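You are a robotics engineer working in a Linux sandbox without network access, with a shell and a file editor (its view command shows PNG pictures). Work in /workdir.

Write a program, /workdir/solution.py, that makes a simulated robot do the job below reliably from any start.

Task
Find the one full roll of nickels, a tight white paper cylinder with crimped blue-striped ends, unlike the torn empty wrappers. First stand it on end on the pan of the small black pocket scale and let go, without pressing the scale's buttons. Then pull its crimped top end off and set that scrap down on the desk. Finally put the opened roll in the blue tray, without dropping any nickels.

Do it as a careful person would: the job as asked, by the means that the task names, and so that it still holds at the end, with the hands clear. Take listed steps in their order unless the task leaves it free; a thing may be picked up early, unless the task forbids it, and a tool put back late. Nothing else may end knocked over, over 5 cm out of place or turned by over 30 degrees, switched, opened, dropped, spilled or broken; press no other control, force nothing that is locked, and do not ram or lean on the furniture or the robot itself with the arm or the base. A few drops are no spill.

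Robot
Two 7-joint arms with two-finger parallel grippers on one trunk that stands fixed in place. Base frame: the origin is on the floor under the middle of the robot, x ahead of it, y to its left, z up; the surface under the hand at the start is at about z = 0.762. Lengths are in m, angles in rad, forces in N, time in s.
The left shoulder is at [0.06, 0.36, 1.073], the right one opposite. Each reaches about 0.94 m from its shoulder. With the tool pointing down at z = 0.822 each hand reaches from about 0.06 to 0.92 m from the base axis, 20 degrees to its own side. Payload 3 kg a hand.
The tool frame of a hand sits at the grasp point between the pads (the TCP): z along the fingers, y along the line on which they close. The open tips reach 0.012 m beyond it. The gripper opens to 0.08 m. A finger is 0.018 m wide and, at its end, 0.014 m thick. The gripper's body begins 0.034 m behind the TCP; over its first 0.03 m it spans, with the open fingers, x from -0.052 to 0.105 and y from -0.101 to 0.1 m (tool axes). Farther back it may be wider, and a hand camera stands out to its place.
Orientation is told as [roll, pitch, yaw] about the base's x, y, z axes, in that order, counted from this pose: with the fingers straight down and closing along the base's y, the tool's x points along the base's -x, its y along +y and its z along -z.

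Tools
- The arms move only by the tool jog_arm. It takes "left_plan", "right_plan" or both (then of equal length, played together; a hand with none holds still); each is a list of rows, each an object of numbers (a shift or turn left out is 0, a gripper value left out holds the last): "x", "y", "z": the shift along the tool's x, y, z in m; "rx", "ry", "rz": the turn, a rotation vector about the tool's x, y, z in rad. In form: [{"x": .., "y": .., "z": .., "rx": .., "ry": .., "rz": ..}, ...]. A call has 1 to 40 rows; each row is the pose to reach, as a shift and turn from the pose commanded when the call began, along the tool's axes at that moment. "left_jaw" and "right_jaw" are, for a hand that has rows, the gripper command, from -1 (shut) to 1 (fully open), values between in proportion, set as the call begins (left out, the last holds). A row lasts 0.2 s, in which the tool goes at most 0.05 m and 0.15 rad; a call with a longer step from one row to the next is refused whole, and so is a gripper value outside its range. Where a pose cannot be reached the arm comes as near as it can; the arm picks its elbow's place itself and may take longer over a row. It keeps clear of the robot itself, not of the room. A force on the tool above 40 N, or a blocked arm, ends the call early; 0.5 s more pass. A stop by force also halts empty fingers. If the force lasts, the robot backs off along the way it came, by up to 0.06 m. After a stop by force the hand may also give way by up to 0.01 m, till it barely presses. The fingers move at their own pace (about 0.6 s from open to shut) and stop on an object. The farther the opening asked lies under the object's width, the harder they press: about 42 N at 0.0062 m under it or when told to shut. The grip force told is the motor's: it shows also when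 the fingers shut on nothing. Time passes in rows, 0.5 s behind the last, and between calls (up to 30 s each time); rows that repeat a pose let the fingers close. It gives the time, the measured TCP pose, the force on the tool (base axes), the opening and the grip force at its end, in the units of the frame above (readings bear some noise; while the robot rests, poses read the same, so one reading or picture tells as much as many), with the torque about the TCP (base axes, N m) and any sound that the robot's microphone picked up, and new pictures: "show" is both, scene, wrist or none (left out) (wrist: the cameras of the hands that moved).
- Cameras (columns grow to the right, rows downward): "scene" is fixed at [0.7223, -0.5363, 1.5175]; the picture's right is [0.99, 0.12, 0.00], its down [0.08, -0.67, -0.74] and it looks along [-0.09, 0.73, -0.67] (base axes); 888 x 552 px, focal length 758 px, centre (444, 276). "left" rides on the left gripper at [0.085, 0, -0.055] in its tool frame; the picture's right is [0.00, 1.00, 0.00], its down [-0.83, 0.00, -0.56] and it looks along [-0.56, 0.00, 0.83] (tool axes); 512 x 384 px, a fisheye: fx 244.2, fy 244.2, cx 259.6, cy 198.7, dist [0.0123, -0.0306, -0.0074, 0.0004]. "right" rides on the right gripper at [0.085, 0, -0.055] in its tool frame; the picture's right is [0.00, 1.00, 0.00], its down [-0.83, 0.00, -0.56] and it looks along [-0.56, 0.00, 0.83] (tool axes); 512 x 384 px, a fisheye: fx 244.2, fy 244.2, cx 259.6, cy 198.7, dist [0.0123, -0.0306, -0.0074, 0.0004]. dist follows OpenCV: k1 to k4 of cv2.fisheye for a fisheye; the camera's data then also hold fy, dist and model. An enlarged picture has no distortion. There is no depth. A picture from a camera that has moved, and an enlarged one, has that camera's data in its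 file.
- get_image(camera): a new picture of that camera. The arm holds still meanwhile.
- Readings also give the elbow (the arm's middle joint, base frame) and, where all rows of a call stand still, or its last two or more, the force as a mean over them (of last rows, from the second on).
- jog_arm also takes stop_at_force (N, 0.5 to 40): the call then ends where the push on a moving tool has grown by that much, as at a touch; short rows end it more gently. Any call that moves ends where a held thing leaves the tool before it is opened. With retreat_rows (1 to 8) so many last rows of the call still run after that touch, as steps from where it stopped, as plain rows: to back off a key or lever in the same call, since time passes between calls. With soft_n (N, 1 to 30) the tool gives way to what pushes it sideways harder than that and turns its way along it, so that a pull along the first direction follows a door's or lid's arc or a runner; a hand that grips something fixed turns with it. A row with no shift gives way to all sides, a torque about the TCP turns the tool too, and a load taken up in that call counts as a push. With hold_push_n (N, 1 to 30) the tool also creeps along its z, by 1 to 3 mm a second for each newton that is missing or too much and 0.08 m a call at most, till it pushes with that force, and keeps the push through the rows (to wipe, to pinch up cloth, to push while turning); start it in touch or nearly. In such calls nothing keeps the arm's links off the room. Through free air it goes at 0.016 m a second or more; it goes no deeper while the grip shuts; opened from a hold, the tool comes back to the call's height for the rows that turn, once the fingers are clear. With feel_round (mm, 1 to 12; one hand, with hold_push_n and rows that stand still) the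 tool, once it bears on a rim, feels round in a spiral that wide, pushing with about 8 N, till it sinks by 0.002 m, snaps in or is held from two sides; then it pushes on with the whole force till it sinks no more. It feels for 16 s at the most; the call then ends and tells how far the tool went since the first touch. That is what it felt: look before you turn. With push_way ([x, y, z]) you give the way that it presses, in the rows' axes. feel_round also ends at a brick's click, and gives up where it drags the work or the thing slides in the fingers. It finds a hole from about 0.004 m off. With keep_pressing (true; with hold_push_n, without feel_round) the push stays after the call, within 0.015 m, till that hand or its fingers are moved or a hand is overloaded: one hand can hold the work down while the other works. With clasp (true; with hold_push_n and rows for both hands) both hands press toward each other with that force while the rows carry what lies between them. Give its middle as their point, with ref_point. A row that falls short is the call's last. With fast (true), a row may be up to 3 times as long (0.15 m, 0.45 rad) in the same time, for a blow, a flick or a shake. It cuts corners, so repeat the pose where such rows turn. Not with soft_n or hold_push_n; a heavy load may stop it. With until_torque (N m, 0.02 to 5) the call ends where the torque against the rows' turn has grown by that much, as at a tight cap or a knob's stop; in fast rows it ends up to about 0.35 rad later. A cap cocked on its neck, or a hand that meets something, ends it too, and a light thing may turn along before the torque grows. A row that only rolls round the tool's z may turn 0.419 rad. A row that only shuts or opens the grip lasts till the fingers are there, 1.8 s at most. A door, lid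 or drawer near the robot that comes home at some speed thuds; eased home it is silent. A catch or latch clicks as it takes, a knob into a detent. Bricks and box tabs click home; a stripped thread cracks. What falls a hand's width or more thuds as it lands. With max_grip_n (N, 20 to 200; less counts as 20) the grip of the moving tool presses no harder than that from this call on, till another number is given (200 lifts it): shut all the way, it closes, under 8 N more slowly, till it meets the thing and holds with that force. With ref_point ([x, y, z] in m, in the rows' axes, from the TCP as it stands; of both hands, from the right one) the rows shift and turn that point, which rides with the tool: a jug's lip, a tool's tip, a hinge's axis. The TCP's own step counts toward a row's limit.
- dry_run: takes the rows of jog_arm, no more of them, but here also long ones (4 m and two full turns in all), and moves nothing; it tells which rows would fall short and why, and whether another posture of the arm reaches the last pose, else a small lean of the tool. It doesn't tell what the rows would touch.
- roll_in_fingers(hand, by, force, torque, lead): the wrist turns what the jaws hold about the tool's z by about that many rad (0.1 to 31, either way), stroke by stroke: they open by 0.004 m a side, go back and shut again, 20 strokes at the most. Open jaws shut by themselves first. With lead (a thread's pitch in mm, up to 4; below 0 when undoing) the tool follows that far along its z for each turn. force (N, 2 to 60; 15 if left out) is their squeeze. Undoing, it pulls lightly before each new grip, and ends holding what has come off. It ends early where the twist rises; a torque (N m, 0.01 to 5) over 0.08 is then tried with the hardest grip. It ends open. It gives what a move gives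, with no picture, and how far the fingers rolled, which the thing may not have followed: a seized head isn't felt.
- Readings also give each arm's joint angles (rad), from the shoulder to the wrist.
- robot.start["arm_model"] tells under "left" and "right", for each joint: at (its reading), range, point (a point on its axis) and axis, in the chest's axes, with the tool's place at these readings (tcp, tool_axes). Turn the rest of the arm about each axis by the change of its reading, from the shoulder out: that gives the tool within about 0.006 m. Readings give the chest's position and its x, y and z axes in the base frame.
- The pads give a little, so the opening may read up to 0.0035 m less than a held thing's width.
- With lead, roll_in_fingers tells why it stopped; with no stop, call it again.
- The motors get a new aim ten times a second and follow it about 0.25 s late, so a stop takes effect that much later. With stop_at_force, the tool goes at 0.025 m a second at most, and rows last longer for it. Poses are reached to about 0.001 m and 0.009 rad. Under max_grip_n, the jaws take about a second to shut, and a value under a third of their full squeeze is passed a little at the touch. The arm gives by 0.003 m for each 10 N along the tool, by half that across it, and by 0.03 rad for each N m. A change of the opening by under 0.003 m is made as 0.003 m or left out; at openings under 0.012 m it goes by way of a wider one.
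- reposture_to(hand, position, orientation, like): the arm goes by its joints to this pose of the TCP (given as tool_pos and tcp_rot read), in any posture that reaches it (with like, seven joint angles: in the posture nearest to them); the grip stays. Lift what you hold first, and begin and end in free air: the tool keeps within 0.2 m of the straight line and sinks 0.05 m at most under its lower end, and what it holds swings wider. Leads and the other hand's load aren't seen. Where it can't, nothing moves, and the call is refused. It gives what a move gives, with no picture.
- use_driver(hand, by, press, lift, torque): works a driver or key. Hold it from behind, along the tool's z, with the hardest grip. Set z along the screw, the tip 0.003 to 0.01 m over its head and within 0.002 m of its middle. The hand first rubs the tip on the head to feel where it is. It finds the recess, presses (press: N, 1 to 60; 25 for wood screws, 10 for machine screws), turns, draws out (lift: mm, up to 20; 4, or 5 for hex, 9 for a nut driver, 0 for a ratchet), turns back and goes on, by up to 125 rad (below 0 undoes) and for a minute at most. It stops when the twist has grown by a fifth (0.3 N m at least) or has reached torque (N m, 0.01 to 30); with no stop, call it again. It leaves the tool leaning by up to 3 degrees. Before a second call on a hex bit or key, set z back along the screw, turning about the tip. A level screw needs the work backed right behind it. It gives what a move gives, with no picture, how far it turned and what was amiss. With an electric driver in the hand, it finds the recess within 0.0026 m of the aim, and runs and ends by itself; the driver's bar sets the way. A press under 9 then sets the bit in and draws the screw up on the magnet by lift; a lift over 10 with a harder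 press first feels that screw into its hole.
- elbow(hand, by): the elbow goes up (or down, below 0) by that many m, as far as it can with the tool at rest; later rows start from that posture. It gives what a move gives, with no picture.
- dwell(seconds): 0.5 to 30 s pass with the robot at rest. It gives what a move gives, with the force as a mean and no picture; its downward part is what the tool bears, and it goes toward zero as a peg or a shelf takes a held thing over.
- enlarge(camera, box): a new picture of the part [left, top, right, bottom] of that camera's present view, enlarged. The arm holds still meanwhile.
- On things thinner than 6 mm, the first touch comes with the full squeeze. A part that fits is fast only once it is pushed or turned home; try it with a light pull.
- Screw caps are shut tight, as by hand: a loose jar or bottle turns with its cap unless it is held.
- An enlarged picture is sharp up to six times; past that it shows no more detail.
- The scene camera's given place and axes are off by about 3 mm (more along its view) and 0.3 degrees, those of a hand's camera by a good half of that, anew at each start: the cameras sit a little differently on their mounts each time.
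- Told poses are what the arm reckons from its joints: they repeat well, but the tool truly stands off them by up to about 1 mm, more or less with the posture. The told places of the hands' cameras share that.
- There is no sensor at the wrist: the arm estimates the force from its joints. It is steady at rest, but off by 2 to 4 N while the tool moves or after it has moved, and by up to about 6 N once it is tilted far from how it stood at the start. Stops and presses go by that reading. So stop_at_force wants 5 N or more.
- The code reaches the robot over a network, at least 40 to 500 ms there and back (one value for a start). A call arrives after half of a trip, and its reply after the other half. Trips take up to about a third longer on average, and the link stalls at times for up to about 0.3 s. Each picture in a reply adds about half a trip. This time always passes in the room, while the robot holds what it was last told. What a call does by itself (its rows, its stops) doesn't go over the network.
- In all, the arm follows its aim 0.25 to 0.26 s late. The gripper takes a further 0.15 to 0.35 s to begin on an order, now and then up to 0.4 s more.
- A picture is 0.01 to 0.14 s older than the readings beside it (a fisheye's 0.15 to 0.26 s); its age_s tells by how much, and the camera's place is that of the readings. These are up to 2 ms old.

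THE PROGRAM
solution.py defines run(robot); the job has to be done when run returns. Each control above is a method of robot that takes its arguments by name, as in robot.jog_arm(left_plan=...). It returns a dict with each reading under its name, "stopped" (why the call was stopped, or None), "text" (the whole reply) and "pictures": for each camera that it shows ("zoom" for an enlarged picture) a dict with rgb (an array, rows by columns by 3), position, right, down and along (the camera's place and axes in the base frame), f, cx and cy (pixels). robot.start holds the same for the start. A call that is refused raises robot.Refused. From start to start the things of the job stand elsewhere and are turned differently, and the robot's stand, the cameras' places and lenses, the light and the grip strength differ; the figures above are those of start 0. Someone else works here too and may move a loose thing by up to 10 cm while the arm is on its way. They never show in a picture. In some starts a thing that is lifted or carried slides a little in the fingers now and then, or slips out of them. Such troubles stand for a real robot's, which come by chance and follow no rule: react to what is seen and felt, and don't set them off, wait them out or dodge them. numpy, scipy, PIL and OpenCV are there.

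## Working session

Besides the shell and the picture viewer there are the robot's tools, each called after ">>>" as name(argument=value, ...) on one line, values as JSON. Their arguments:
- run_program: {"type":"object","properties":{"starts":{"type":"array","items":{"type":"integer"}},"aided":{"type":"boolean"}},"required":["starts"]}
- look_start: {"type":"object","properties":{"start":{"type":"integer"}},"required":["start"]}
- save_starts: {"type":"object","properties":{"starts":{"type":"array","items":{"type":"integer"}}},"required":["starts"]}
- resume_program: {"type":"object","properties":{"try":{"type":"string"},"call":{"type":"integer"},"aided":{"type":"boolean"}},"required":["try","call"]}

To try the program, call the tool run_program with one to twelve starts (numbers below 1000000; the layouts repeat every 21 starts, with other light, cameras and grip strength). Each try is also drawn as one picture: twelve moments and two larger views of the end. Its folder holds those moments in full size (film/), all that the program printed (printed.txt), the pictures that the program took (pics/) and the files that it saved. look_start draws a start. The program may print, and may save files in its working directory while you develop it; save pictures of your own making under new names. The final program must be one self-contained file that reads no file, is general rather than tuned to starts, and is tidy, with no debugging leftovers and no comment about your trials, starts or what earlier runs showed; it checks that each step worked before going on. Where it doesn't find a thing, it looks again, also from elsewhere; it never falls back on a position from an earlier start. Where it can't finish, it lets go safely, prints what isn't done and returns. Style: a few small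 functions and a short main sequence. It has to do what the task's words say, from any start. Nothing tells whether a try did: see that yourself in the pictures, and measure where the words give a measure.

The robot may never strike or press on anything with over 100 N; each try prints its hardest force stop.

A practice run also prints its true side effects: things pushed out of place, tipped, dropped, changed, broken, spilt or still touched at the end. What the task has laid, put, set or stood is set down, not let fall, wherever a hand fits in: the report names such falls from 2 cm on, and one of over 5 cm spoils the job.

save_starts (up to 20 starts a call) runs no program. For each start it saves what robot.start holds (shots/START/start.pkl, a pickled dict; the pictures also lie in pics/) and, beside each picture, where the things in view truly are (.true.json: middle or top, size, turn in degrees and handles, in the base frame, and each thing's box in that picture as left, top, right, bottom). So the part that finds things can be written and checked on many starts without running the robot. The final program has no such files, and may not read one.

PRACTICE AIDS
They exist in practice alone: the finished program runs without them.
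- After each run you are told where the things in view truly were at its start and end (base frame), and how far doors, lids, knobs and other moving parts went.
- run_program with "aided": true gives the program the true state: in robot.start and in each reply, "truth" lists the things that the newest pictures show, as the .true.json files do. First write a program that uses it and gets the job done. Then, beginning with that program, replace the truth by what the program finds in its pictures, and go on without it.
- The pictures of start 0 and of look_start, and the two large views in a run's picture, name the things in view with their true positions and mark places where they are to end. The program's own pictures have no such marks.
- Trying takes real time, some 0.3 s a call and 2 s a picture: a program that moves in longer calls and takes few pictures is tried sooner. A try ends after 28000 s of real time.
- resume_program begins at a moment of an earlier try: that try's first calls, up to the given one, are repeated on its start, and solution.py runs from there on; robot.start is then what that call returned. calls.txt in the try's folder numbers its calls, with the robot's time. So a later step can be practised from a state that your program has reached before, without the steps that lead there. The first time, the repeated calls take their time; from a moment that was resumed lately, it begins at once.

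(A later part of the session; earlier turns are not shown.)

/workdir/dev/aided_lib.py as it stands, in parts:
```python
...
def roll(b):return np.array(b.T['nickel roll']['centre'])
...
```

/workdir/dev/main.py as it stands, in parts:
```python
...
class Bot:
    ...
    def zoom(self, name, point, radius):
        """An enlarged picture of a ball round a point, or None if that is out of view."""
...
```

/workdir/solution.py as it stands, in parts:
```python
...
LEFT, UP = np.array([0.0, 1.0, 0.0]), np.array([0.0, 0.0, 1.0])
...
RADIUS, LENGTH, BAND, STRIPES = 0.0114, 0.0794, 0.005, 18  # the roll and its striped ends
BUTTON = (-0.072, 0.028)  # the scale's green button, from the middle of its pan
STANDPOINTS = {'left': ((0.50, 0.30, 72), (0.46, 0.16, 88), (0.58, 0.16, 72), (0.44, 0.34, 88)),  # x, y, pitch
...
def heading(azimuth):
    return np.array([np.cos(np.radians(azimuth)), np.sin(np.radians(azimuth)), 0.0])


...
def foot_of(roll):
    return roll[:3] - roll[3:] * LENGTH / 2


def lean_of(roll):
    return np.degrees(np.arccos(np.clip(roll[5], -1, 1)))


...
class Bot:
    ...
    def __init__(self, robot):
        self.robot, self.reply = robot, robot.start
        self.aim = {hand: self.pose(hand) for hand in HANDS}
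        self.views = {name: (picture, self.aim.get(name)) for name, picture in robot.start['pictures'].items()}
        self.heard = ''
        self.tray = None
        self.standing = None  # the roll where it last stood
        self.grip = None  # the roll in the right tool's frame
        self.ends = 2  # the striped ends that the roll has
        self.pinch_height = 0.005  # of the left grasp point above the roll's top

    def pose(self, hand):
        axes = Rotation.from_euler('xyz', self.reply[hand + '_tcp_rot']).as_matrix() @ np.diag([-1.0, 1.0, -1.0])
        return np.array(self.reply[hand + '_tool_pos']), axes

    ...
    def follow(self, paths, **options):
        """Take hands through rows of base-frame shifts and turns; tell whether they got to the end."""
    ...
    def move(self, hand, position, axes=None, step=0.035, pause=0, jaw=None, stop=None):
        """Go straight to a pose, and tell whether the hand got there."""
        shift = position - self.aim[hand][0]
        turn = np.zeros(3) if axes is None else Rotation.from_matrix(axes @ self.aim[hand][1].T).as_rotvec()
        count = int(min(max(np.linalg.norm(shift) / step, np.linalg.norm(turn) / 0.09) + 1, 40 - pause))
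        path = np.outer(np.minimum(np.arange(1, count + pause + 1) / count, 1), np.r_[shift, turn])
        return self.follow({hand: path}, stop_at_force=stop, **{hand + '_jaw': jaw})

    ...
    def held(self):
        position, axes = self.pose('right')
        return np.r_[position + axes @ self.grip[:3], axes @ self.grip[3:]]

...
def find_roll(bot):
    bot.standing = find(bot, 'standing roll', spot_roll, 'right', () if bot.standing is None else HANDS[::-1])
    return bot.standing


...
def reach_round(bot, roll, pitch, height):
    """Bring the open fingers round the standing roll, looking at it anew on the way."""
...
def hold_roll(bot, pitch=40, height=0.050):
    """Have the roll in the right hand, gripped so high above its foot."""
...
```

```bash
cd /workdir && cat -n dev/main.py | sed -n 330,620p; echo ------; cat dev/exp_head.py; ls dev; ls runs | tail -30
```

```text
   330	
   331	
   332	def spot_scale(bot, camera):
   333	    return fit_flat(bot.look(camera), scale_score, green, BUTTON, 0.75)
   334	
   335	
   336	def cluttered(picture, points):
   337	    """Which of a table of points on the desk show anything but bare wood."""
   338	    seen = colours(picture, points)
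   339	    edges = cv2.morphologyEx(seen, cv2.MORPH_GRADIENT, np.ones((3, 3))).max(-1)
   340	    return (edges > 0.45) | (seen[..., 0] - seen[..., 1] > 0.65) | (blue(seen) > 0.5) | np.isnan(seen[..., 0])
   341	
   342	
   343	def spot_bare_desk(bot, camera):
   344	    """A point of bare wood to the left of the held roll, with room for the hand behind it."""
   345	    points = grid(np.arange(0.36, 0.74, 0.004), np.arange(-0.3, 0.56, 0.004), DESK)
   346	    free = cv2.dilate(np.uint8(cluttered(bot.look(camera), points)), np.ones((21, 48)), anchor=(12, 10)) == 0
   347	    distance = np.linalg.norm(points - HANDY, axis=-1)
   348	    free &= (points[..., 1] > bot.held()[1] + 0.13) & (distance < 0.2)
   349	    return points[free][distance[free].argmin()] if free.any() else None
   350	
   351	
   352	def cameras(bot, hand, first):
   353	    """Cameras to look with: the first ones as they stand, then a hand's from one standpoint after another."""
   354	    yield from first
   355	    for x, y, pitch in STANDPOINTS[hand]:
   356	        bot.move(hand, np.array([x, y, 1.04]), pointing(0, pitch))
   357	        yield from (hand, 'scene')
   358	
   359	
   360	def find(bot, what, spot, hand, first=()):
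   361	    for camera in cameras(bot, hand, first):
   362	        found = spot(bot, camera)
   363	        if found is not None:
   364	            return found
   365	    raise Setback(f'the {what} was not found')
   366	
   367	
   368	def find_roll(bot):
   369	    bot.standing = find(bot, 'standing roll', spot_roll, 'right', () if bot.standing is None else HANDS[::-1])
   370	    return bot.standing
   371	
   372	
   373	def scale_again(bot):
   374	    return find(bot, 'scale', spot_scale, 'left', ['right'])
   375	
   376	
   377	def tray_again(bot):
   378	    if bot.holds('right'):
   379	        bot.move('left', foot_of(bot.held()) + 0.14 * LEFT + 0.17 * UP, pointing(-90, 60))
   380	    bot.tray = find(bot, 'tray', spot_tray, 'left', ['left'])
   381	    return bot.tray
   382	
   383	
   384	# ---------------------------------------------------------------- handling
   385	
   386	def release(bot, hand):
   387	    """Open the fingers, draw them back along their length and lift the hand clear."""
   388	    bot.jaws(hand, 0.4)
   389	    bot.shift(hand, -0.06 * bot.aim[hand][1][:, 2], step=0.012)
   390	    bot.shift(hand, 0.06 * UP, step=0.02)
   391	
   392	
   393	def touch_down(bot, hand, position, axes):
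   394	    """Lower the load gently until it meets the ground near the given pose."""
   395	    bot.move(hand, position + 0.007 * UP, axes, step=0.008)
   396	    for _ in range(3):
   397	        bot.move(hand, position - 0.012 * UP, axes, step=0.001, stop=5)
   398	        if bot.reply['stopped'] and bot.pose(hand)[0][2] < position[2] + 0.005 and bot.holds(hand):
   399	            return
   400	    bot.shift(hand, 0.05 * UP, step=0.012)
   401	    raise Setback(f'the {hand} hand felt no ground where it should')
   402	
   403	
   404	def reach_round(bot, roll, pitch, height):
   405	    """Bring the open fingers round the standing roll, looking at it anew on the way."""
   406	    azimuth = outward(roll)
   407	    axes = pointing(azimuth, pitch)
   408	    for back in (0.13, 0.06, 0):
   409	        grip = foot_of(roll) + height * roll[3:] - 0.006 * heading(azimuth)
   410	        if not bot.move('right', grip - back * axes[:, 2], axes, step=0.035 if back else 0.015, jaw=0.5):
   411	            raise Setback('the roll is out of reach')
   412	        seen = close_look(bot, 'right', roll, bot.ends if back else 1)
   413	        if seen is None or (not back and apart(seen, roll) > 0.008):
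   414	            raise Setback('the roll is no longer where it was')
   415	        if back:
   416	            roll = seen if lean_of(seen) > 2.5 else np.r_[seen[:3], UP]
   417	    return roll
   418	
   419	
   420	def hold_roll(bot, pitch=40, height=0.050):
   421	    """Have the roll in the right hand, gripped so high above its foot."""
   422	    if bot.holds('right'):
   423	        return
   424	    roll = reach_round(bot, find_roll(bot), pitch, height)
   425	    bot.jaws('right', -1)
   426	    bot.note_held(roll)
   427	    bot.shift('right', 0.035 * UP, step=0.012)
   428	    check_grip(bot)
   429	
   430	
   431	def check_grip(bot):
   432	    """Make sure that the roll is still held, and take note if it has slid in the fingers."""
   433	    roll = bot.held()
   434	    seen = close_look(bot, 'right', roll, 1, between_fingers=True, lean=0.1) if bot.holds('right') else None
   435	    if seen is None:
   436	        raise Setback('the roll is not seen in the fingers')
   437	    turned = np.linalg.norm(seen[3:] - roll[3:]) > 0.12
   438	    if turned or abs(foot_of(seen)[2] - foot_of(roll)[2]) > 0.002:
   439	        axis = seen[3:] if turned else roll[3:]
   440	        bot.note_held(np.r_[foot_of(seen) + axis * LENGTH / 2, axis])
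   441	
   442	
   443	def upright_pose(bot, place, level, azimuth):
   444	    """The right hand's pose that has the held roll upright with its foot at a place and level."""
   445	    pitch = np.degrees(np.arctan2(-bot.grip[5], -bot.grip[3]))
   446	    axes = pointing(azimuth, np.clip(pitch, 38, 65))
   447	    return np.r_[place[:2], level] - axes @ foot_of(bot.grip), axes
   448	
   449	
   450	def hover(bot, place, level, azimuth, look_again):
   451	    """Carry the roll over a place, until a fresh look agrees that the place is still there."""
   452	    for _ in range(TRIES):
   453	        arrived = bot.move('right', *upright_pose(bot, place, level, azimuth), step=0.018)
   454	        check_grip(bot)
   455	        if not arrived:
   456	            raise Setback('the way is blocked or out of reach')
   457	        aimed, place = place, look_again(bot)
   458	        if apart(place, aimed) < 0.015:
   459	            return place
   460	    raise Setback('the place keeps changing')
   461	
   462	
   463	def stand_down(bot, place, level, azimuth):
   464	    touch_down(bot, 'right', *upright_pose(bot, place, level, azimuth))
   465	    bot.standing = bot.held()
   466	    release(bot, 'right')
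   467	
   468	
   469	def measure_grip(bot):
   470	    """Place the held roll with both hands' cameras; tell whether it sits well for opening."""
   471	    bot.move('left', foot_of(bot.held()) + 0.07 * LEFT + 0.11 * UP, pointing(-90, 43), jaw=0.2)
   472	    by_left = close_look(bot, 'left', bot.held(), 2)
   473	    by_right = None if by_left is None else close_look(bot, 'right', by_left, 1, between_fingers=True, lean=0)
   474	    if by_right is None:
   475	        raise Setback('the top of the roll cannot be made out')
   476	    bot.note_held((by_left + by_right) / 2)
   477	    roll = bot.held()
   478	    return lean_of(roll) < 5 and 0.043 < bot.pose('right')[0][2] - foot_of(roll)[2] < 0.056
   479	
   480	
   481	def draw_loose(bot, pinch, axis):
   482	    """Draw the pinched end up until it is heard or felt to come loose; return how far, or None."""
   483	    slack = bot.tension()
   484	    for rise in (0.011, 0.0125, 0.014):
   485	        drawn = bot.holds('left') and bot.move('left', pinch + rise * axis, step=0.001, stop=18) and bot.holds('left')
   486	        if 'pop' in bot.heard or (drawn and bot.tension() < slack + 4):
   487	            return rise
   488	        if not drawn:
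   489	            break
   490	    return None
   491	
   492	
   493	def pinch_and_pull(bot):
   494	    """Pinch the roll's top with the left finger tips and pull it clear; tell whether it came off.
   495	
   496	    Both hands sink as the end comes free, so that the bared coins settle softly on the roll.
   497	    """
   498	    roll = bot.held()
   499	    pinch = roll[:3] + (LENGTH / 2 + bot.pinch_height) * roll[3:] + 0.0035 * LEFT
   500	    if bot.move('left', pinch + 0.03 * LEFT, step=0.015) and bot.move('left', pinch, step=0.005, stop=8):
   501	        bot.jaws('left', -1)
   502	    rise = draw_loose(bot, pinch, roll[3:])
   503	    if rise is None:
   504	        return False
   505	    sink, parted, down = np.array([0.049, 0.088, 0.136]), np.array([0.011, 0.021, 0.022]), np.r_[-UP, 0, 0, 0]
   506	    bot.follow({'left': np.outer(sink, down), 'right': np.outer(sink + parted - rise, down)})
   507	    return True
   508	
   509	
   510	# ---------------------------------------------------------------- the job
   511	
   512	def stand_on_scale(bot):
   513	    pan = find(bot, 'scale', spot_scale, 'left')
   514	    if bot.tray is None:
   515	        bot.tray = find(bot, 'tray', spot_tray, 'right')
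   516	    hold_roll(bot, pitch=50, height=0.053)
   517	    azimuth = outward(pan)
   518	    pan = hover(bot, pan, PAN + 0.03, azimuth, scale_again)
   519	    stand_down(bot, pan, PAN - 0.002, azimuth)
   520	    if apart(find_roll(bot), scale_again(bot)) > 0.025:
   521	        raise Setback('the roll is not on the pan')
   522	
   523	
   524	def pull_end_off(bot):
   525	    hold_roll(bot)
   526	    hover(bot, bot.tray, TRAY_RIM + 0.19, 90, tray_again)
   527	    if not measure_grip(bot):
   528	        stand_on_scale(bot)
   529	        raise Setback('the roll needs a fresh grip')
   530	    if not pinch_and_pull(bot):
   531	        bot.pinch_height += 0.003 if bot.reply['stopped'] or bot.holds('left') else -0.003
   532	        release(bot, 'left')
   533	        raise Setback('the end did not come off')
   534	    bot.ends = 1
   535	    bot.shift('left', -0.05 * bot.aim['left'][1][:, 2], step=0.008)
   536	
   537	
   538	def set_scrap_down(bot):
   539	    if not bot.holds('left'):
   540	        raise Setback('the scrap is neither in the fingers nor seen on the desk')
   541	    spot = find(bot, 'bare desk', spot_bare_desk, 'left')
   542	    axes = pointing(-90, 60)
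   543	    bot.move('left', spot + 0.12 * UP, axes)
   544	    bot.move('left', spot + 0.04 * UP, axes, step=0.02)
   545	    touch_down(bot, 'left', spot + 0.024 * UP, axes)
   546	    release(bot, 'left')
   547	    near = np.arange(-0.024, 0.025, 0.004)
   548	    if cluttered(bot.look('left'), spot + grid(near, near, 0)).mean() < 0.1:
   549	        raise Setback('the scrap is not seen on the desk')
   550	
   551	
   552	def stand_in_tray(bot):
   553	    if bot.holds('right'):
   554	        stand_down(bot, hover(bot, bot.tray, TRAY_RIM + 0.012, 90, tray_again), TRAY_FLOOR, 90)
   555	    if apart(find_roll(bot), tray_again(bot)) > 0.04:
   556	        hold_roll(bot)
   557	        raise Setback('the roll is not in the tray')
   558	
   559	
   560	def attempt(bot, step):
   561	    """Try a step a few times; return None once it has worked, else the last reason why not."""
   562	    for _ in range(TRIES):
   563	        try:
   564	            return step(bot)
   565	        except (Setback, bot.robot.Refused) as setback:
   566	            reason = str(setback)
   567	        for hand in HANDS:
   568	            if not bot.holds(hand) and bot.aim[hand][0][2] < 0.9:
   569	                release(bot, hand)
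   570	    return reason
   571	
   572	
   573	def let_go(bot):
   574	    """Lower whatever is still held until it rests, and leave it there."""
   575	    for hand in HANDS:
   576	        if bot.holds(hand):
   577	            bot.move(hand, np.r_[bot.aim[hand][0][:2], DESK], step=0.005, stop=9)
   578	            release(bot, hand)
   579	
   580	
   581	def run(robot):
   582	    bot = Bot(robot)
   583	    steps = [stand_on_scale, pull_end_off, set_scrap_down, stand_in_tray]
   584	    for done, step in enumerate(steps):
   585	        reason = attempt(bot, step)
   586	        if reason:
   587	            let_go(bot)
   588	            print('Not done:', ', '.join(rest.__name__.replace('_', ' ') for rest in steps[done:]), '-', reason)
   589	            return
   590	    print('All steps taken, but something was heard to fall.' if 'thud' in bot.heard else 'Done.')
------

def setup(robot):
    st = dict(robot.start); pics = {}
    for c in ('left', 'right', 'scene'):
        r = robot.get_image(camera=c); pics.update(r['pictures'])
    st['pictures'] = pics
    class R:
        def __getattr__(s, n): return st if n == 'start' else getattr(robot, n)
    return Bot(R()), {t['name']: t for t in r.get('truth') or []}
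IM = []
def shot(bot, top, label, cams=('right', 'left'), rad=0.025):
    for c in cams:
        p = bot.zoom(c, top, rad)
        im = cv2.resize(p['rgb'], (320, 320))[::-1, ::-1, ::-1].copy()
        cv2.putText(im, f'{label} {c[0]}', (3, 14), 0, 0.5, (0, 255, 255), 1); IM.append(im)
def sheet(name, cols):
    ims = IM + [np.zeros_like(IM[0])] * (-len(IM) % cols)
    cv2.imwrite(name, np.vstack([np.hstack(ims[i:i + cols]) for i in range(0, len(ims), cols)]))
def say(bot, label):
    r = bot.reply
    print(label, r['time'], r['left_tool_pos'], r['right_tool_pos'], 'F', r['left_wrist_force'], r['right_wrist_force'], r['stopped'] or '', [l for l in r['text'].split('\n') if l.startswith('heard')] or '')
def quick(r, top):
    for c in ('right', 'left'):
        p = r['pictures'][c]; u, v = np.ravel(pixels(p, top[None])).astype(int); h = int(p['f'] * 0.025 / np.linalg.norm(top - p['position']))
        im = cv2.resize(np.ascontiguousarray(p['rgb'][max(v - h, 0):v + h, u - h:u + h]), (320, 320), interpolation=cv2.INTER_CUBIC)[::-1, ::-1, ::-1].copy()
        cv2.putText(im, f"{c} {p.get('age_s')}", (3, 14), 0, 0.5, (0, 255, 255), 1); IM.append(im)
def rows(bot, hand, shifts):
    F = bot.aim[hand][1]
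    return [dict(zip('xyz', (F.T @ np.asarray(s, float)).tolist())) for s in shifts]
def both(bot, L, R, **k):
    r = bot.robot.jog_arm(left_plan=rows(bot, 'left', L), right_plan=rows(bot, 'right', R), **k); bot.reply = r
    for h, s in (('left', L), ('right', R)): bot.aim[h] = (bot.aim[h][0] + s[-1], bot.aim[h][1])
    return r
aided.py
aided_lib.py
cat.py
data.py
exp1.py
exp_a2.py
exp_film.py
exp_head.py
exp_re.py
exp_watch.py
final.py
grid.py
harness1.py
harness2.py
k2.py
kin.py
lib0.py
m.png
m2.png
main.py
main_v1.py
main_v2.py
main_v3.py
main_v4.py
main_v5.py
mont.py
quiet.py
row.py
shear.py
sheet.py
shots
stacks.py
summ.py
tail.py
track.py
vis.py
wb.py
wb2.py
wb3.py
034_start271118
035_start271118
036_start161989
036_start203438
036_start293678
036_start400314
036_start484441
036_start498223
036_start576749
036_start688374
036_start740188
036_start776876
036_start800289
037_start140914
037_start153408
037_start305819
037_start317433
037_start324102
037_start352484
037_start644307
037_start783455
037_start812833
037_start861304
038_start161989
039_start161989
040_start352484
041_start161989
042_start352484
043_start861304
044_start400314
```

```bash
cd /workdir && cat dev/shear.py; echo -----; cat dev/stacks.py; echo -----; cat dev/final.py; echo ----; cat dev/exp_re.py; echo ----; cat dev/exp_film.py; ls runs/037_start812833 runs/037_start812833/pics | head -60
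```

```text
import sys,glob,json,cv2,numpy as np
sys.path.insert(0,'/workdir/dev')
import main_v5 as M
def load(f):
    p=json.load(open(f[:-4]+'.json'));p={k:(np.array(v) if isinstance(v,list) else v) for k,v in p.items()}
    p['rgb']=cv2.imread(f)[...,::-1].copy();return M.prepared(p)
def rect(p,c,half=0.022,n=110):
    g=np.linspace(-half,half,n);P=np.stack(np.broadcast_arrays(g[None],g[::-1,None],0),-1)+c
    return cv2.remap(p['rgb'],*M.pixels(p,P),cv2.INTER_AREA)
def top(p,c):
    a=np.linspace(-0.3,np.pi+0.3,40);d=np.c_[np.cos(a),np.sin(a),0*a]
    g=np.arange(-0.012,0.012,0.0002);O=np.stack(np.broadcast_arrays(g[:,None],g[None],0),-1).reshape(-1,1,3)
    i,o=(M.colours(p,c+O+r*d) for r in (0.0101,0.0111))
    s=np.tanh(np.linalg.norm(i-o,axis=-1)/0.6).mean(1)
    return O[np.nanargmax(s),0,:2]
if __name__=='__main__':
    ims=[];S=[]
    for d in sorted(f for a in sys.argv[1:] for f in glob.glob(f'/workdir/runs/{a}*')):
        Z=sorted(glob.glob(d+'/pics/*zoom.png'));p=load(Z[-1])
        ray=p['along']+(p['rgb'].shape[1]/2-p['cx'])/p['f']*p['right']+(p['rgb'].shape[0]/2-p['cy'])/p['f']*p['down']
        c=p['position']+ray*(0.8067-p['position'][2])/ray[2]
        r=M.fit_roll(p,np.r_[c,0,0,1],1,0)
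        if r is None or ray[2]>-0.2: print(d,'none');continue
        c=np.r_[r[:2],r[2]-0.0397+0.0749];o=top(p,c);S.append(o*1000)
        im=rect(p,c)[...,::-1].copy();cv2.circle(im,(55,55),26,(0,255,0),1);cv2.circle(im,(int(55+o[0]*2500),int(55-o[1]*2500)),26,(0,0,255),1)
        cv2.putText(im,d.split('start')[-1],(1,106),0,0.35,(0,255,255),1);ims.append(im)
    S=np.array(S);print(np.median(S,0));print(np.round(S-np.median(S,0),1).tolist())
    ims+=[np.zeros_like(ims[0])]*(-len(ims)%12)
    cv2.imwrite('/tmp/s.png',np.vstack([np.hstack(ims[i:i+12]) for i in range(0,len(ims),12)]))
-----
# contact sheet of the coin stack after release in the tray (cropped, upright) + one-line summaries
import sys,pickle,cv2,numpy as np,glob,re
ims=[]
for d in sorted(f for a in sys.argv[1:] for f in glob.glob(f'/workdir/runs/{a}*')):
    L=pickle.load(open(d+'/log.pkl','rb')); out=open(d+'/out.txt').read()
    es=[e for e in L if e['tag'].startswith(('stand_in_tray.stand_down','stand_in_tray.find_roll'))]
    print(d.split('/')[-1], re.findall(r'heard: [a-z, ]+',out), re.findall(r'SETBACK (.*)',out))
    if not es: continue
    im=cv2.imdecode(es[0]['pic']['rgb'],1)[::-1,::-1,::-1]; h,w=im.shape[:2]
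    im=cv2.resize(im[int(.1*h):int(.92*h),int(.28*w):int(.72*w)],(200,372),interpolation=cv2.INTER_AREA).copy()
    cv2.putText(im,d.split('start')[-1],(3,14),0,0.5,(0,255,255),1);ims.append(im)
n=min(len(ims),6); ims+=[np.zeros_like(ims[0])]*(-len(ims)%n)
cv2.imwrite('/tmp/s.png',np.vstack([np.hstack(ims[i:i+n]) for i in range(0,len(ims),n)]))
-----
# per try: roll on the pan (hand withdrawn), scrap on the desk, opened roll in the tray
import sys,glob,cv2,json,numpy as np
sys.path.insert(0,'/workdir/dev')
cols=[]
for d in sorted(f for a in sys.argv[1:] for f in glob.glob(f'/workdir/runs/{a}*')):
    Z=sorted(glob.glob(d+'/pics/*zoom.png'));F=sorted(glob.glob(d+'/pics/*.png'))
    def pos(f):return np.array(json.load(open(f[:-4]+'.json'))['position'])
    R=[f for f in F if f.endswith('right.png') and pos(f)[1]>0 and pos(f)[0]>0.55]
    onpan=F[F.index(R[1])-1]
    def crop(f,a,b,c,e,size):
        im=cv2.imread(f)[::-1,::-1];h,w=im.shape[:2]
        return cv2.resize(im[int(a*h):int(b*h),int(c*w):int(e*w)],size,interpolation=cv2.INTER_AREA).copy()
    L=[f for f in F if f.endswith('left.png') and abs(pos(f)[1]-0.33)<0.04 and pos(f)[2]<0.95]
    L=L or Z[-1:]
    a=crop(onpan,0.05,1,.15,.85,(140,190));b=crop(L[0],.62,.92,.37,.62,(140,126));c=crop(Z[-1],.05,.92,.3,.7,(140,304))
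    cv2.putText(a,d.split('start')[-1],(3,14),0,0.5,(0,255,255),1);cols.append(np.vstack([a,b,c]))
    print(d.split('/')[-1],open(d+'/printed.txt').read().strip(), 'thud' in open(d+'/calls.txt').read())
cv2.imwrite('/tmp/s.png',np.hstack(cols))
----

def run(robot):
    bot, T = setup(robot)
    top = bot.pose('left')[0] - 0.024 * UP - 0.0035 * LEFT
    at = 0.011
    for to in (0.013, 0.0145, 0.017, 0.012, 0.010, 0.017):
        bot.shift('left', (to - at) * UP, step=0.001, pause=3); at = to
        say(bot, to); shot(bot, top, to, rad=0.02)
    IM[:] = [cv2.resize(i, (240, 240), interpolation=cv2.INTER_AREA) for i in IM[::2] + IM[1::2]]
    sheet('steps.png', 6)
----

def frame(p, top, label, size=160, rad=0.02):
    u, v = np.ravel(pixels(p, top[None])); h = p['f'] * rad / np.linalg.norm(top - p['position'])
    M = np.array([[2 * h / size, 0, u - h], [0, 2 * h / size, v - h]], np.float32)
    im = cv2.warpAffine(np.ascontiguousarray(p['rgb']), M, (size, size), flags=cv2.INTER_CUBIC | cv2.WARP_INVERSE_MAP)[::-1, ::-1, ::-1].copy()
    cv2.putText(im, label, (3, 14), 0, 0.45, (0, 255, 255), 1); return im
def run(robot):
    bot, T = setup(robot)
    top = bot.pose('left')[0] - 0.024 * UP - 0.0035 * LEFT
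    bot.shift('left', 0.002 * UP, step=0.001); say(bot, 13)
    bot.jaws('left', -1)
    shot(bot, top, 13); IM.clear()
    r = robot.jog_arm(left_plan=rows(bot, 'left', [LIFT * UP]), right_plan=[dict(x=0.0)], show='wrist')
    R = [r] + [robot.get_image(camera=c) for c in ['left'] * 16]
    print([k for k in R[1]], R[1]['text'][:300])
    for q in R:
        for c, p in q['pictures'].items():
            IM.append(frame(p, top, f"{c[0]} {q.get('time')} {p.get('age_s')}"))
    sheet('steps.png', 9)
LIFT = 0.004
runs/037_start812833:
calls.txt
film
film.png
pics
printed.txt
solution.py

runs/037_start812833/pics:
000_left.json
000_left.png
000_right.json
000_right.png
000_scene.json
000_scene.png
002_left.json
002_left.png
004_right.json
004_right.png
006_right.json
006_right.png
008_zoom.json
008_zoom.png
010_zoom.json
010_zoom.png
013_zoom.json
013_zoom.png
015_zoom.json
015_zoom.png
019_zoom.json
019_zoom.png
022_zoom.json
022_zoom.png
023_right.json
023_right.png
031_zoom.json
031_zoom.png
032_right.json
032_right.png
033_zoom.json
033_zoom.png
035_zoom.json
035_zoom.png
037_zoom.json
037_zoom.png
040_zoom.json
040_zoom.png
044_zoom.json
044_zoom.png
047_zoom.json
047_zoom.png
049_left.json
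049_left.png
052_zoom.json
052_zoom.png
053_zoom.json
053_zoom.png
065_left.json
065_left.png
075_left.json
```

```bash
cd /workdir && python3 dev/shear.py 036 037 032 033 031 2>&1 | tail -5; ls runs | cut -c1-3 | sort | uniq -c | tr '\n' ' '; cat runs/037_start812833/calls.txt | cut -c1-130 | sed -n 28,60p
```

```text
/workdir/runs/032_start271118 none
/workdir/runs/033_start271118 none
/workdir/runs/037_start352484 none
[-1.2 -3.2]
[[-0.6, 3.6], [0.0, -1.4], [-2.2, 7.0], [-1.8, -1.2], [0.2, -0.2], [0.0, 3.4], [-3.8, -3.0], [2.6, 7.2], [-1.0, 1.0], [0.8, 3.6], [0.8, -3.2], [-0.2, 3.6], [1.4, 0.8], [-1.2, 0.4], [-0.8, -2.4], [-1.2, 0.8], [-5.6, 9.0], [1.0, -2.0], [-2.6, 0.0], [0.8, 5.4], [0.6, 1.0], [1.0, 3.8], [-8.8, -8.6], [-8.2, 13.8], [1.0, -0.4], [-0.4, -1.2], [1.2, -3.8], [4.4, -0.8], [-0.6, 1.6], [0.0, -4.4], [1.4, -0.4], [-2.2, 1.8], [1.2, 0.0], [-1.6, 0.6], [1.0, -1.6], [0.6, -3.0], [0.6, 3.4], [-0.6, -3.2], [-10.8, -6.4], [3.0, -8.8]]
      1 003       1 004       1 005       1 006       1 007       1 008       6 009       8 010       1 011       1 012       1 013       1 014       1 015       2 016       1 017       1 018       1 019       1 020       1 021       1 022       1 023       1 024       6 025      10 026       6 027       2 028       3 029       3 030      11 031      10 032       1 033       1 034       1 035      11 036      10 037       1 038       1 039       1 040       1 041       1 042       1 043       1 044 28 36.3 s jog_arm
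29 36.5 s enlarge
30 38.2 s jog_arm
31 38.5 s enlarge
32 40.3 s jog_arm
33 40.5 s enlarge
34 43.5 s jog_arm
35 44.8 s jog_arm
36 45.0 s enlarge
37 50.1 s jog_arm
38 50.4 s enlarge
39 54.9 s jog_arm
40 55.1 s get_image
41 56.9 s jog_arm
42 57.1 s enlarge
43 57.5 s enlarge
44 59.3 s jog_arm
45 61.5 s jog_arm
46 64.0 s jog_arm
47 67.1 s jog_arm
48 68.3 s jog_arm
49 69.6 s jog_arm
50 71.7 s jog_arm
51 76.3 s jog_arm
52 76.5 s get_image
53 81.0 s jog_arm
54 82.5 s jog_arm
55 83.6 s jog_arm
56 87.1 s jog_arm
57 89.4 s jog_arm
58 91.2 s jog_arm
59 92.5 s jog_arm
60 92.7 s get_image
```

View /tmp/s.png

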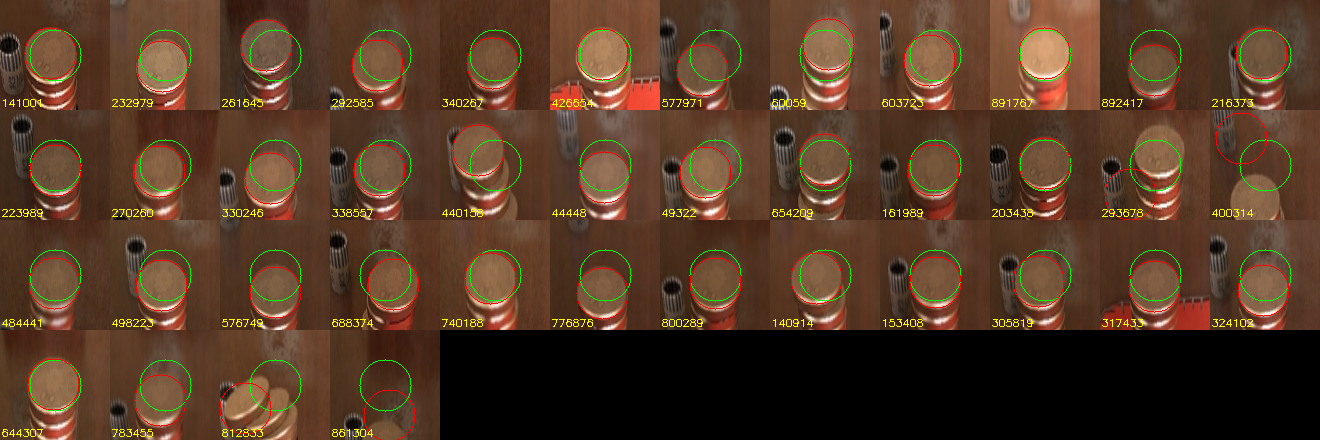

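```bash
cd /workdir && cat > dev/tops.py <<'E'
import sys,glob,cv2,numpy as np
ims=[]
for d in sorted(f for a in sys.argv[1:] for f in glob.glob(f'/workdir/runs/{a}*')):
    Z=sorted(glob.glob(d+'/pics/*zoom.png'))
    if not Z: continue
    im=cv2.imread(Z[-1])[::-1,::-1];h,w=im.shape[:2]
    im=cv2.resize(im[int(.10*h):int(.52*h),int(.33*w):int(.67*w)],(130,160),interpolation=cv2.INTER_AREA).copy()
    cv2.putText(im,d.split('start')[-1],(1,156),0,0.4,(0,255,255),1);ims.append(im)
n=min(len(ims),11);ims+=[np.zeros_like(ims[0])]*(-len(ims)%n)
cv2.imwrite('/tmp/s.png',np.vstack([np.hstack(ims[i:i+n]) for i in range(0,len(ims),n)]))
E
python3 dev/tops.py 031 032 036 037
```

```text
(no output)
```

View /tmp/s.png

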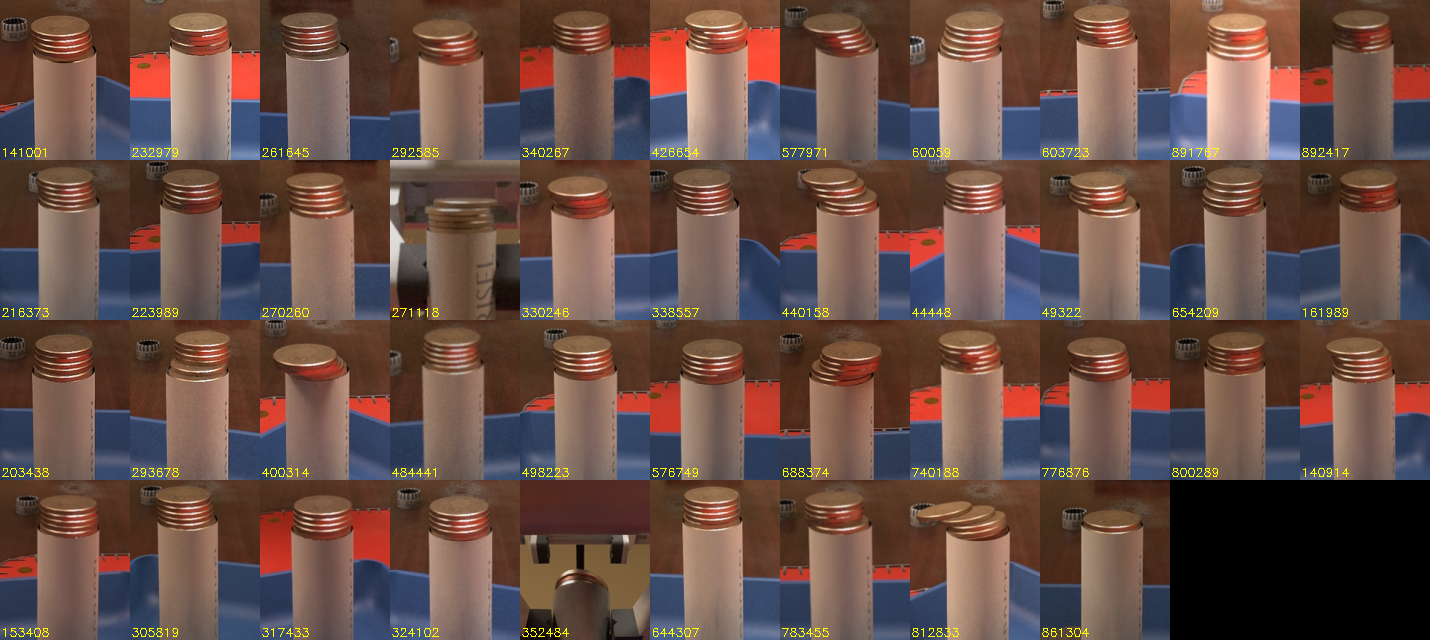

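```bash
cd /workdir && diff <(sed -n '/^def pinch_and_pull/,/^def set_scrap_down/p' dev/main_v3.py) /dev/null | head -70; cat dev/tail.py; cat runs/036_start161989/calls.txt | sed -n 20,50p | tr '\n' ';'
```

```text
1,44d0
< def pinch_and_pull(bot):
<     """Pinch the roll's top with the left finger tips and pull it clear; tell whether it came off.
< 
<     Both hands sink as the end comes free, so that the bared coins settle softly on the roll.
<     """
<     roll = bot.held()
<     pinch = roll[:3] + (LENGTH / 2 + bot.pinch_height) * roll[3:] + 0.0035 * LEFT
<     if bot.move('left', pinch + 0.03 * LEFT, step=0.015) and bot.move('left', pinch, step=0.005, stop=8):
<         bot.jaws('left', -1)
<     if bot.holds('left') and bot.shift('left', 0.011 * roll[3:], step=0.001, stop=18):
<         down = np.r_[-UP, 0, 0, 0]
<         bot.follow({'left': np.outer([0.049, 0.088, 0.136], down), 'right': np.outer([0.049, 0.098, 0.147], down)})
<     return 'pop' in bot.heard and bot.holds('left')
< 
< 
< # ---------------------------------------------------------------- the job
< 
< def stand_on_scale(bot):
<     pan = find(bot, 'scale', spot_scale, 'left')
<     if bot.tray is None:
<         bot.tray = find(bot, 'tray', spot_tray, 'right')
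<     hold_roll(bot, pitch=50, height=0.053)
<     azimuth = outward(pan)
<     pan = hover(bot, pan, PAN + 0.03, azimuth, scale_again)
<     stand_down(bot, pan, PAN - 0.002, azimuth)
<     if apart(find_roll(bot), scale_again(bot)) > 0.025:
<         raise Setback('the roll is not on the pan')
< 
< 
< def pull_end_off(bot):
<     hold_roll(bot)
<     hover(bot, bot.tray, TRAY_RIM + 0.19, 90, tray_again)
<     if not measure_grip(bot):
<         stand_on_scale(bot)
<         raise Setback('the roll needs a fresh grip')
<     if not pinch_and_pull(bot):
<         bot.pinch_height += 0.003 if bot.reply['stopped'] or bot.holds('left') else -0.003
<         release(bot, 'left')
<         raise Setback('the end did not come off')
<     bot.ends = 1
<     bot.shift('left', -0.05 * bot.aim['left'][1][:, 2], step=0.008)
< 
< 
< def set_scrap_down(bot):


# ---- dev logging
import pickle as _pk, sys as _sys, traceback as _tb, inspect as _ins
np.set_printoptions(precision=4, suppress=True, linewidth=220)
_LOG = []
_OUT = None
def _p(*a): print(*a, file=_OUT)
class _Proxy:
    def __init__(s, r):
        s._r = r; s.start = r.start; s.Refused = r.Refused; s.last = r.start; s.n = 0; s.T = {}
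        s._log('start', r.start)
    def _log(s, tag, r):
        for cam, p in r['pictures'].items():
            q = dict(p); q['rgb'] = cv2.imencode('.png', p['rgb'])[1]
            ps = {h: (np.array(s.last[h+'_tool_pos']), Rotation.from_euler('xyz', s.last[h+'_tcp_rot']).as_matrix() @ np.diag([-1., 1, -1])) for h in HANDS}
            _LOG.append(dict(tag=tag, cam=cam, pic=q, truth=r.get('truth'), n=s.n, **ps))
        T = {t['name']: t for t in r.get('truth') or []}; s.T.update(T)
        return [(n[:7], T[n].get('centre') or T[n].get('top'), T[n].get('tilt')) for n in ('nickel roll', 'crimped wrapper end', 'coin tray', 'scale pan') if n in T]
    def __getattr__(s, name):
        def call(**k):
            st = [f.function for f in _ins.stack(0) if f.function not in ('call', 'follow', 'move', 'shift', 'look', 'zoom', 'attempt', 'run', '_run', '<lambda>', 'close_look')]
            st = st[:st.index('<module>')] if '<module>' in st else st
            st = [f for f in st if f in globals() or f == 'jaws']
            tag = '.'.join(st[::-1])
            r = getattr(s._r, name)(**k); s.n += 1
            if name == 'jog_arm':
                s.last = r; h = 'left' if 'left_plan' in k else 'right'
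                _p(s.n, r['time'], tag, h, r[h+'_tool_pos'], 'gap', r[h+'_finger_gap'], r[h+'_grip_force'], 'F', r['left_wrist_force'], r['right_wrist_force'], r['stopped'] or '', [l for l in r['text'].split('\n') if l.startswith('heard')] or '')
            elif 'pictures' in r:
                _p(s.n, '   pic', tag, k.get('camera'), s._log(tag + ':' + k.get('camera', ''), r))
            return r
        return call
def _wrap(name):
    f = globals()[name]
    def g(*a, **k):
        r = f(*a, **k); _p('      ->', name, r); return r
    globals()[name] = g
for _n in ('fit_roll', 'fit_flat', 'spot_bare_desk'): _wrap(_n)
def _sb(self, *a):
    Exception.__init__(self, *a); _p('SETBACK', *a); print('setback', *a)
Setback.__init__ = _sb
_run = run
def run(robot):
    global _OUT
    _OUT = open('out.txt', 'w', buffering=1)
    try: _run(_Proxy(robot))
    finally: _pk.dump(_LOG, open('log.pkl', 'wb'))
_cl = cluttered
def cluttered(picture, points):
    r = _cl(picture, points)
    if r.size < 400: _p('      scrap', r.mean(), 'beside', _cl(picture, points + [0.05, 0, 0]).mean(), _cl(picture, points - [0.05, 0, 0]).mean())
    return r
20 19.8 s jog_arm;21 23.4 s jog_arm;22 25.7 s jog_arm;23 27.3 s jog_arm;24 28.6 s jog_arm;25 28.7 s enlarge;26 29.0 s get_image;27 29.2 s enlarge;28 30.5 s jog_arm;29 30.6 s enlarge;30 31.9 s jog_arm;31 32.0 s enlarge;32 33.6 s jog_arm;33 33.7 s enlarge;34 36.3 s jog_arm;35 37.4 s jog_arm;36 37.5 s enlarge;37 42.2 s jog_arm;38 42.2 s enlarge;39 46.6 s jog_arm;40 46.6 s get_image;41 48.2 s jog_arm;42 48.3 s enlarge;43 48.5 s enlarge;44 49.9 s jog_arm;45 51.8 s jog_arm;46 54.0 s jog_arm;47 56.9 s jog_arm;48 58.1 s jog_arm;49 60.0 s jog_arm;50 64.4 s jog_arm;
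```

```bash
cd /workdir && python3 - <<'E'
s=open('dev/main_v5.py').read()
def rep(a,b):
    global s
    assert s.count(a)==1,(a,s.count(a))
    s=s.replace(a,b)
rep("BUTTON = (-0.072, 0.028)","PAD = 0.009  # half a finger's width\nBUTTON = (-0.072, 0.028)")
rep("        self.pinch_height = 0.005  # of the left grasp point above the roll's top\n","        self.pinch_height = 0.0158  # of the left grasp point above the right fingers' upper edge\n")
rep("def reach_round(bot, roll, pitch, height):","def reach_round(bot, roll, pitch, height, short):")
rep("- 0.006 * heading(azimuth)","- short * heading(azimuth)")
rep("def hold_roll(bot, pitch=40, height=0.050):","def hold_roll(bot, pitch=40, height=0.0616, short=0.0):")
rep("reach_round(bot, find_roll(bot), pitch, height)","reach_round(bot, find_roll(bot), pitch, height, short)")
rep("hold_roll(bot, pitch=50, height=0.053)","hold_roll(bot, pitch=50, height=0.053, short=0.006)")
rep("def measure_grip(bot):",'''def free_top(bot):
    """How far the roll's top stands above the upper edge of the right fingers."""
    return LENGTH / 2 + (PAD + bot.grip[0]) / bot.grip[3]


def measure_grip(bot):''')
rep("""    roll = bot.held()
    return lean_of(roll) < 5 and 0.043 < bot.pose('right')[0][2] - foot_of(roll)[2] < 0.056
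""","""    return lean_of(bot.held()) < 5 and 0.0045 < free_top(bot) < 0.010
""")
rep("(LENGTH / 2 + bot.pinch_height) * roll[3:]","(LENGTH / 2 - free_top(bot) + bot.pinch_height) * roll[3:]")
rep("""    sink, parted, down = np.array([0.049, 0.088, 0.136]), np.array([0.011, 0.021, 0.022]), np.r_[-UP, 0, 0, 0]
    bot.follow({'left': np.outer(sink, down), 'right': np.outer(sink + parted - rise, down)})
""","""    bot.move('left', pinch + 0.02 * roll[3:], step=0.002, pause=2)
""")
rep("TRAY_RIM + 0.19","TRAY_RIM + 0.012")
open('dev/main_v6.py','w').write(s)
E
cat > dev/exp_w.py <<'E'

IM = []
def shot(bot, top, label, cams=('right', 'left'), rad=0.025, size=260):
    for c in cams:
        p = bot.zoom(c, top, rad)
        im = cv2.resize(p['rgb'], (size, size), interpolation=cv2.INTER_AREA)[::-1, ::-1, ::-1].copy()
        cv2.putText(im, f'{label} {c[0]}', (3, 14), 0, 0.5, (0, 255, 255), 1); IM.append(im)
    cv2.imwrite('steps.png', np.hstack(IM))
_dl, _pp = draw_loose, pinch_and_pull
def _top(bot): return bot.held()[:3] + 0.034 * UP
def draw_loose(bot, pinch, axis):
    print('free top', round(free_top(bot) * 1000, 1), 'lean', round(lean_of(bot.held()), 1), 'gaps', bot.reply['left_finger_gap'], bot.reply['right_finger_gap'], 'miss', np.round((bot.pose('left')[0] - pinch) * 1000, 1))
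    if DETAIL: shot(bot, _top(bot), 'pinch')
    r = _dl(bot, pinch, axis)
    print('rise', r, bot.heard, 'gaps', bot.reply['left_finger_gap'], bot.reply['right_finger_gap'], bot.reply['stopped'])
    return r
def pinch_and_pull(bot):
    r = _pp(bot)
    shot(bot, _top(bot), 'pulled')
    return r
DETAIL = True
E
cat dev/main_v6.py dev/exp_w.py dev/tail.py > solution.py
```

```text
(no output)
```

>>> run_program(starts=[861304], aided=true)

```text
start 861304: the program ran to its end; ended at 139 s after 79 calls; force stops 0; side effects: none; picture: runs/045_start861304/film.png
truly, at the start (base frame, m): nickel roll middle [0.873, -0.057, 0.803], turned -90.0 degrees; scale pan top [0.75, 0.17, 0.78], turned -90.0 degrees; coin tray middle [0.529, -0.037, 0.776], turned -91.0 degrees; scale power button middle [0.678, 0.198, 0.775], slid to -0.0 (shut 0.0, open 0.002); focus ring middle [0.788, 0.34, 0.896], turned to 0.0 degrees (shut 0.0, open 180.0); scale tare button middle [0.678, 0.142, 0.775], slid to -0.0 (shut 0.0, open 0.002); microscope power button middle [0.742, 0.285, 0.777], slid to -0.0 (shut 0.0, open 0.002); coin microscope middle [0.8, 0.34, 0.896], turned -90.0 degrees; pocket scale middle [0.73, 0.17, 0.767], turned -90.0 degrees; scale pan middle [0.75, 0.17, 0.779], slid to 0.0 (shut 0.0, open 0.003); coin case lid middle [0.569, 0.485, 0.785], turned to -0.0 degrees (shut 0.0, open 105.0); nickel middle [0.602, 0.469, 0.773], turned -70.0 degrees; nickel middle [0.648, -0.251, 0.763], turned -90.0 degrees; coin case middle [0.57, 0.485, 0.77], turned -90.0 degrees; nickel middle [0.65, -0.31, 0.763], turned -80.0 degrees; nickel middle [0.651, -0.187, 0.763], turned -10.0 degrees
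truly, at the end (base frame, m): nickel roll middle [0.53, -0.023, 0.806], turned -24.0 degrees; scale pan top [0.75, 0.17, 0.78], turned -90.0 degrees; coin tray middle [0.529, -0.037, 0.776], turned -91.0 degrees; nickel middle [0.644, -0.086, 0.763], turned -15.0 degrees; nickel middle [0.646, -0.11, 0.763], turned -20.0 degrees; nickel middle [0.648, -0.136, 0.763], turned -12.0 degrees; nickel middle [0.649, -0.163, 0.763], turned -5.0 degrees; crimped wrapper end middle [0.5, 0.206, 0.767], turned -25.0 degrees; nickel middle [0.651, -0.187, 0.763], turned -10.0 degrees; scale tare button middle [0.678, 0.142, 0.775], slid to -0.0 (shut 0.0, open 0.002); scale power button middle [0.678, 0.198, 0.775], slid to -0.0 (shut 0.0, open 0.002); nickel middle [0.648, -0.251, 0.763], turned -90.0 degrees; pocket scale middle [0.73, 0.17, 0.767], turned -90.0 degrees; scale pan middle [0.75, 0.17, 0.779], slid to 0.0 (shut 0.0, open 0.003); nickel middle [0.65, -0.31, 0.763], turned -80.0 degrees; microscope power button middle [0.742, 0.285, 0.777], slid to -0.0 (shut 0.0, open 0.002)
truly, parts that move: scale power button slides from 0 (shut) to 2 (open) mm: -0 at the start, -0 to -0 on the way, -0 at the end; focus ring turns from 0 (shut) to 180 (open) degrees: 0 at the start, 0 to 0 on the way, 0 at the end; scale tare button slides from 0 (shut) to 2 (open) mm: -0 at the start, -0 to -0 on the way, -0 at the end; microscope power button slides from 0 (shut) to 2 (open) mm: -0 at the start, -0 to -0 on the way, -0 at the end; scale pan slides from 0 (shut) to 3 (open) mm: 0 at the start, 0 to 2.6 on the way, 0 at the end; coin case lid turns from 0 (shut) to 105 (open) degrees: -0 at the start, -0 to -0 on the way, -0 at the end; large loupe lens turns from 0 (shut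) to -170 (open) degrees: -145 at the start, -145 to -145 on the way, -145 at the end
free top 5.9 lean 1.1 gaps 0.0222 0.0233 miss [ 0.3  0.3 -0.2]
rise 0.0125 heard: pop gaps 0.0222 0.0233 None
Done.
```

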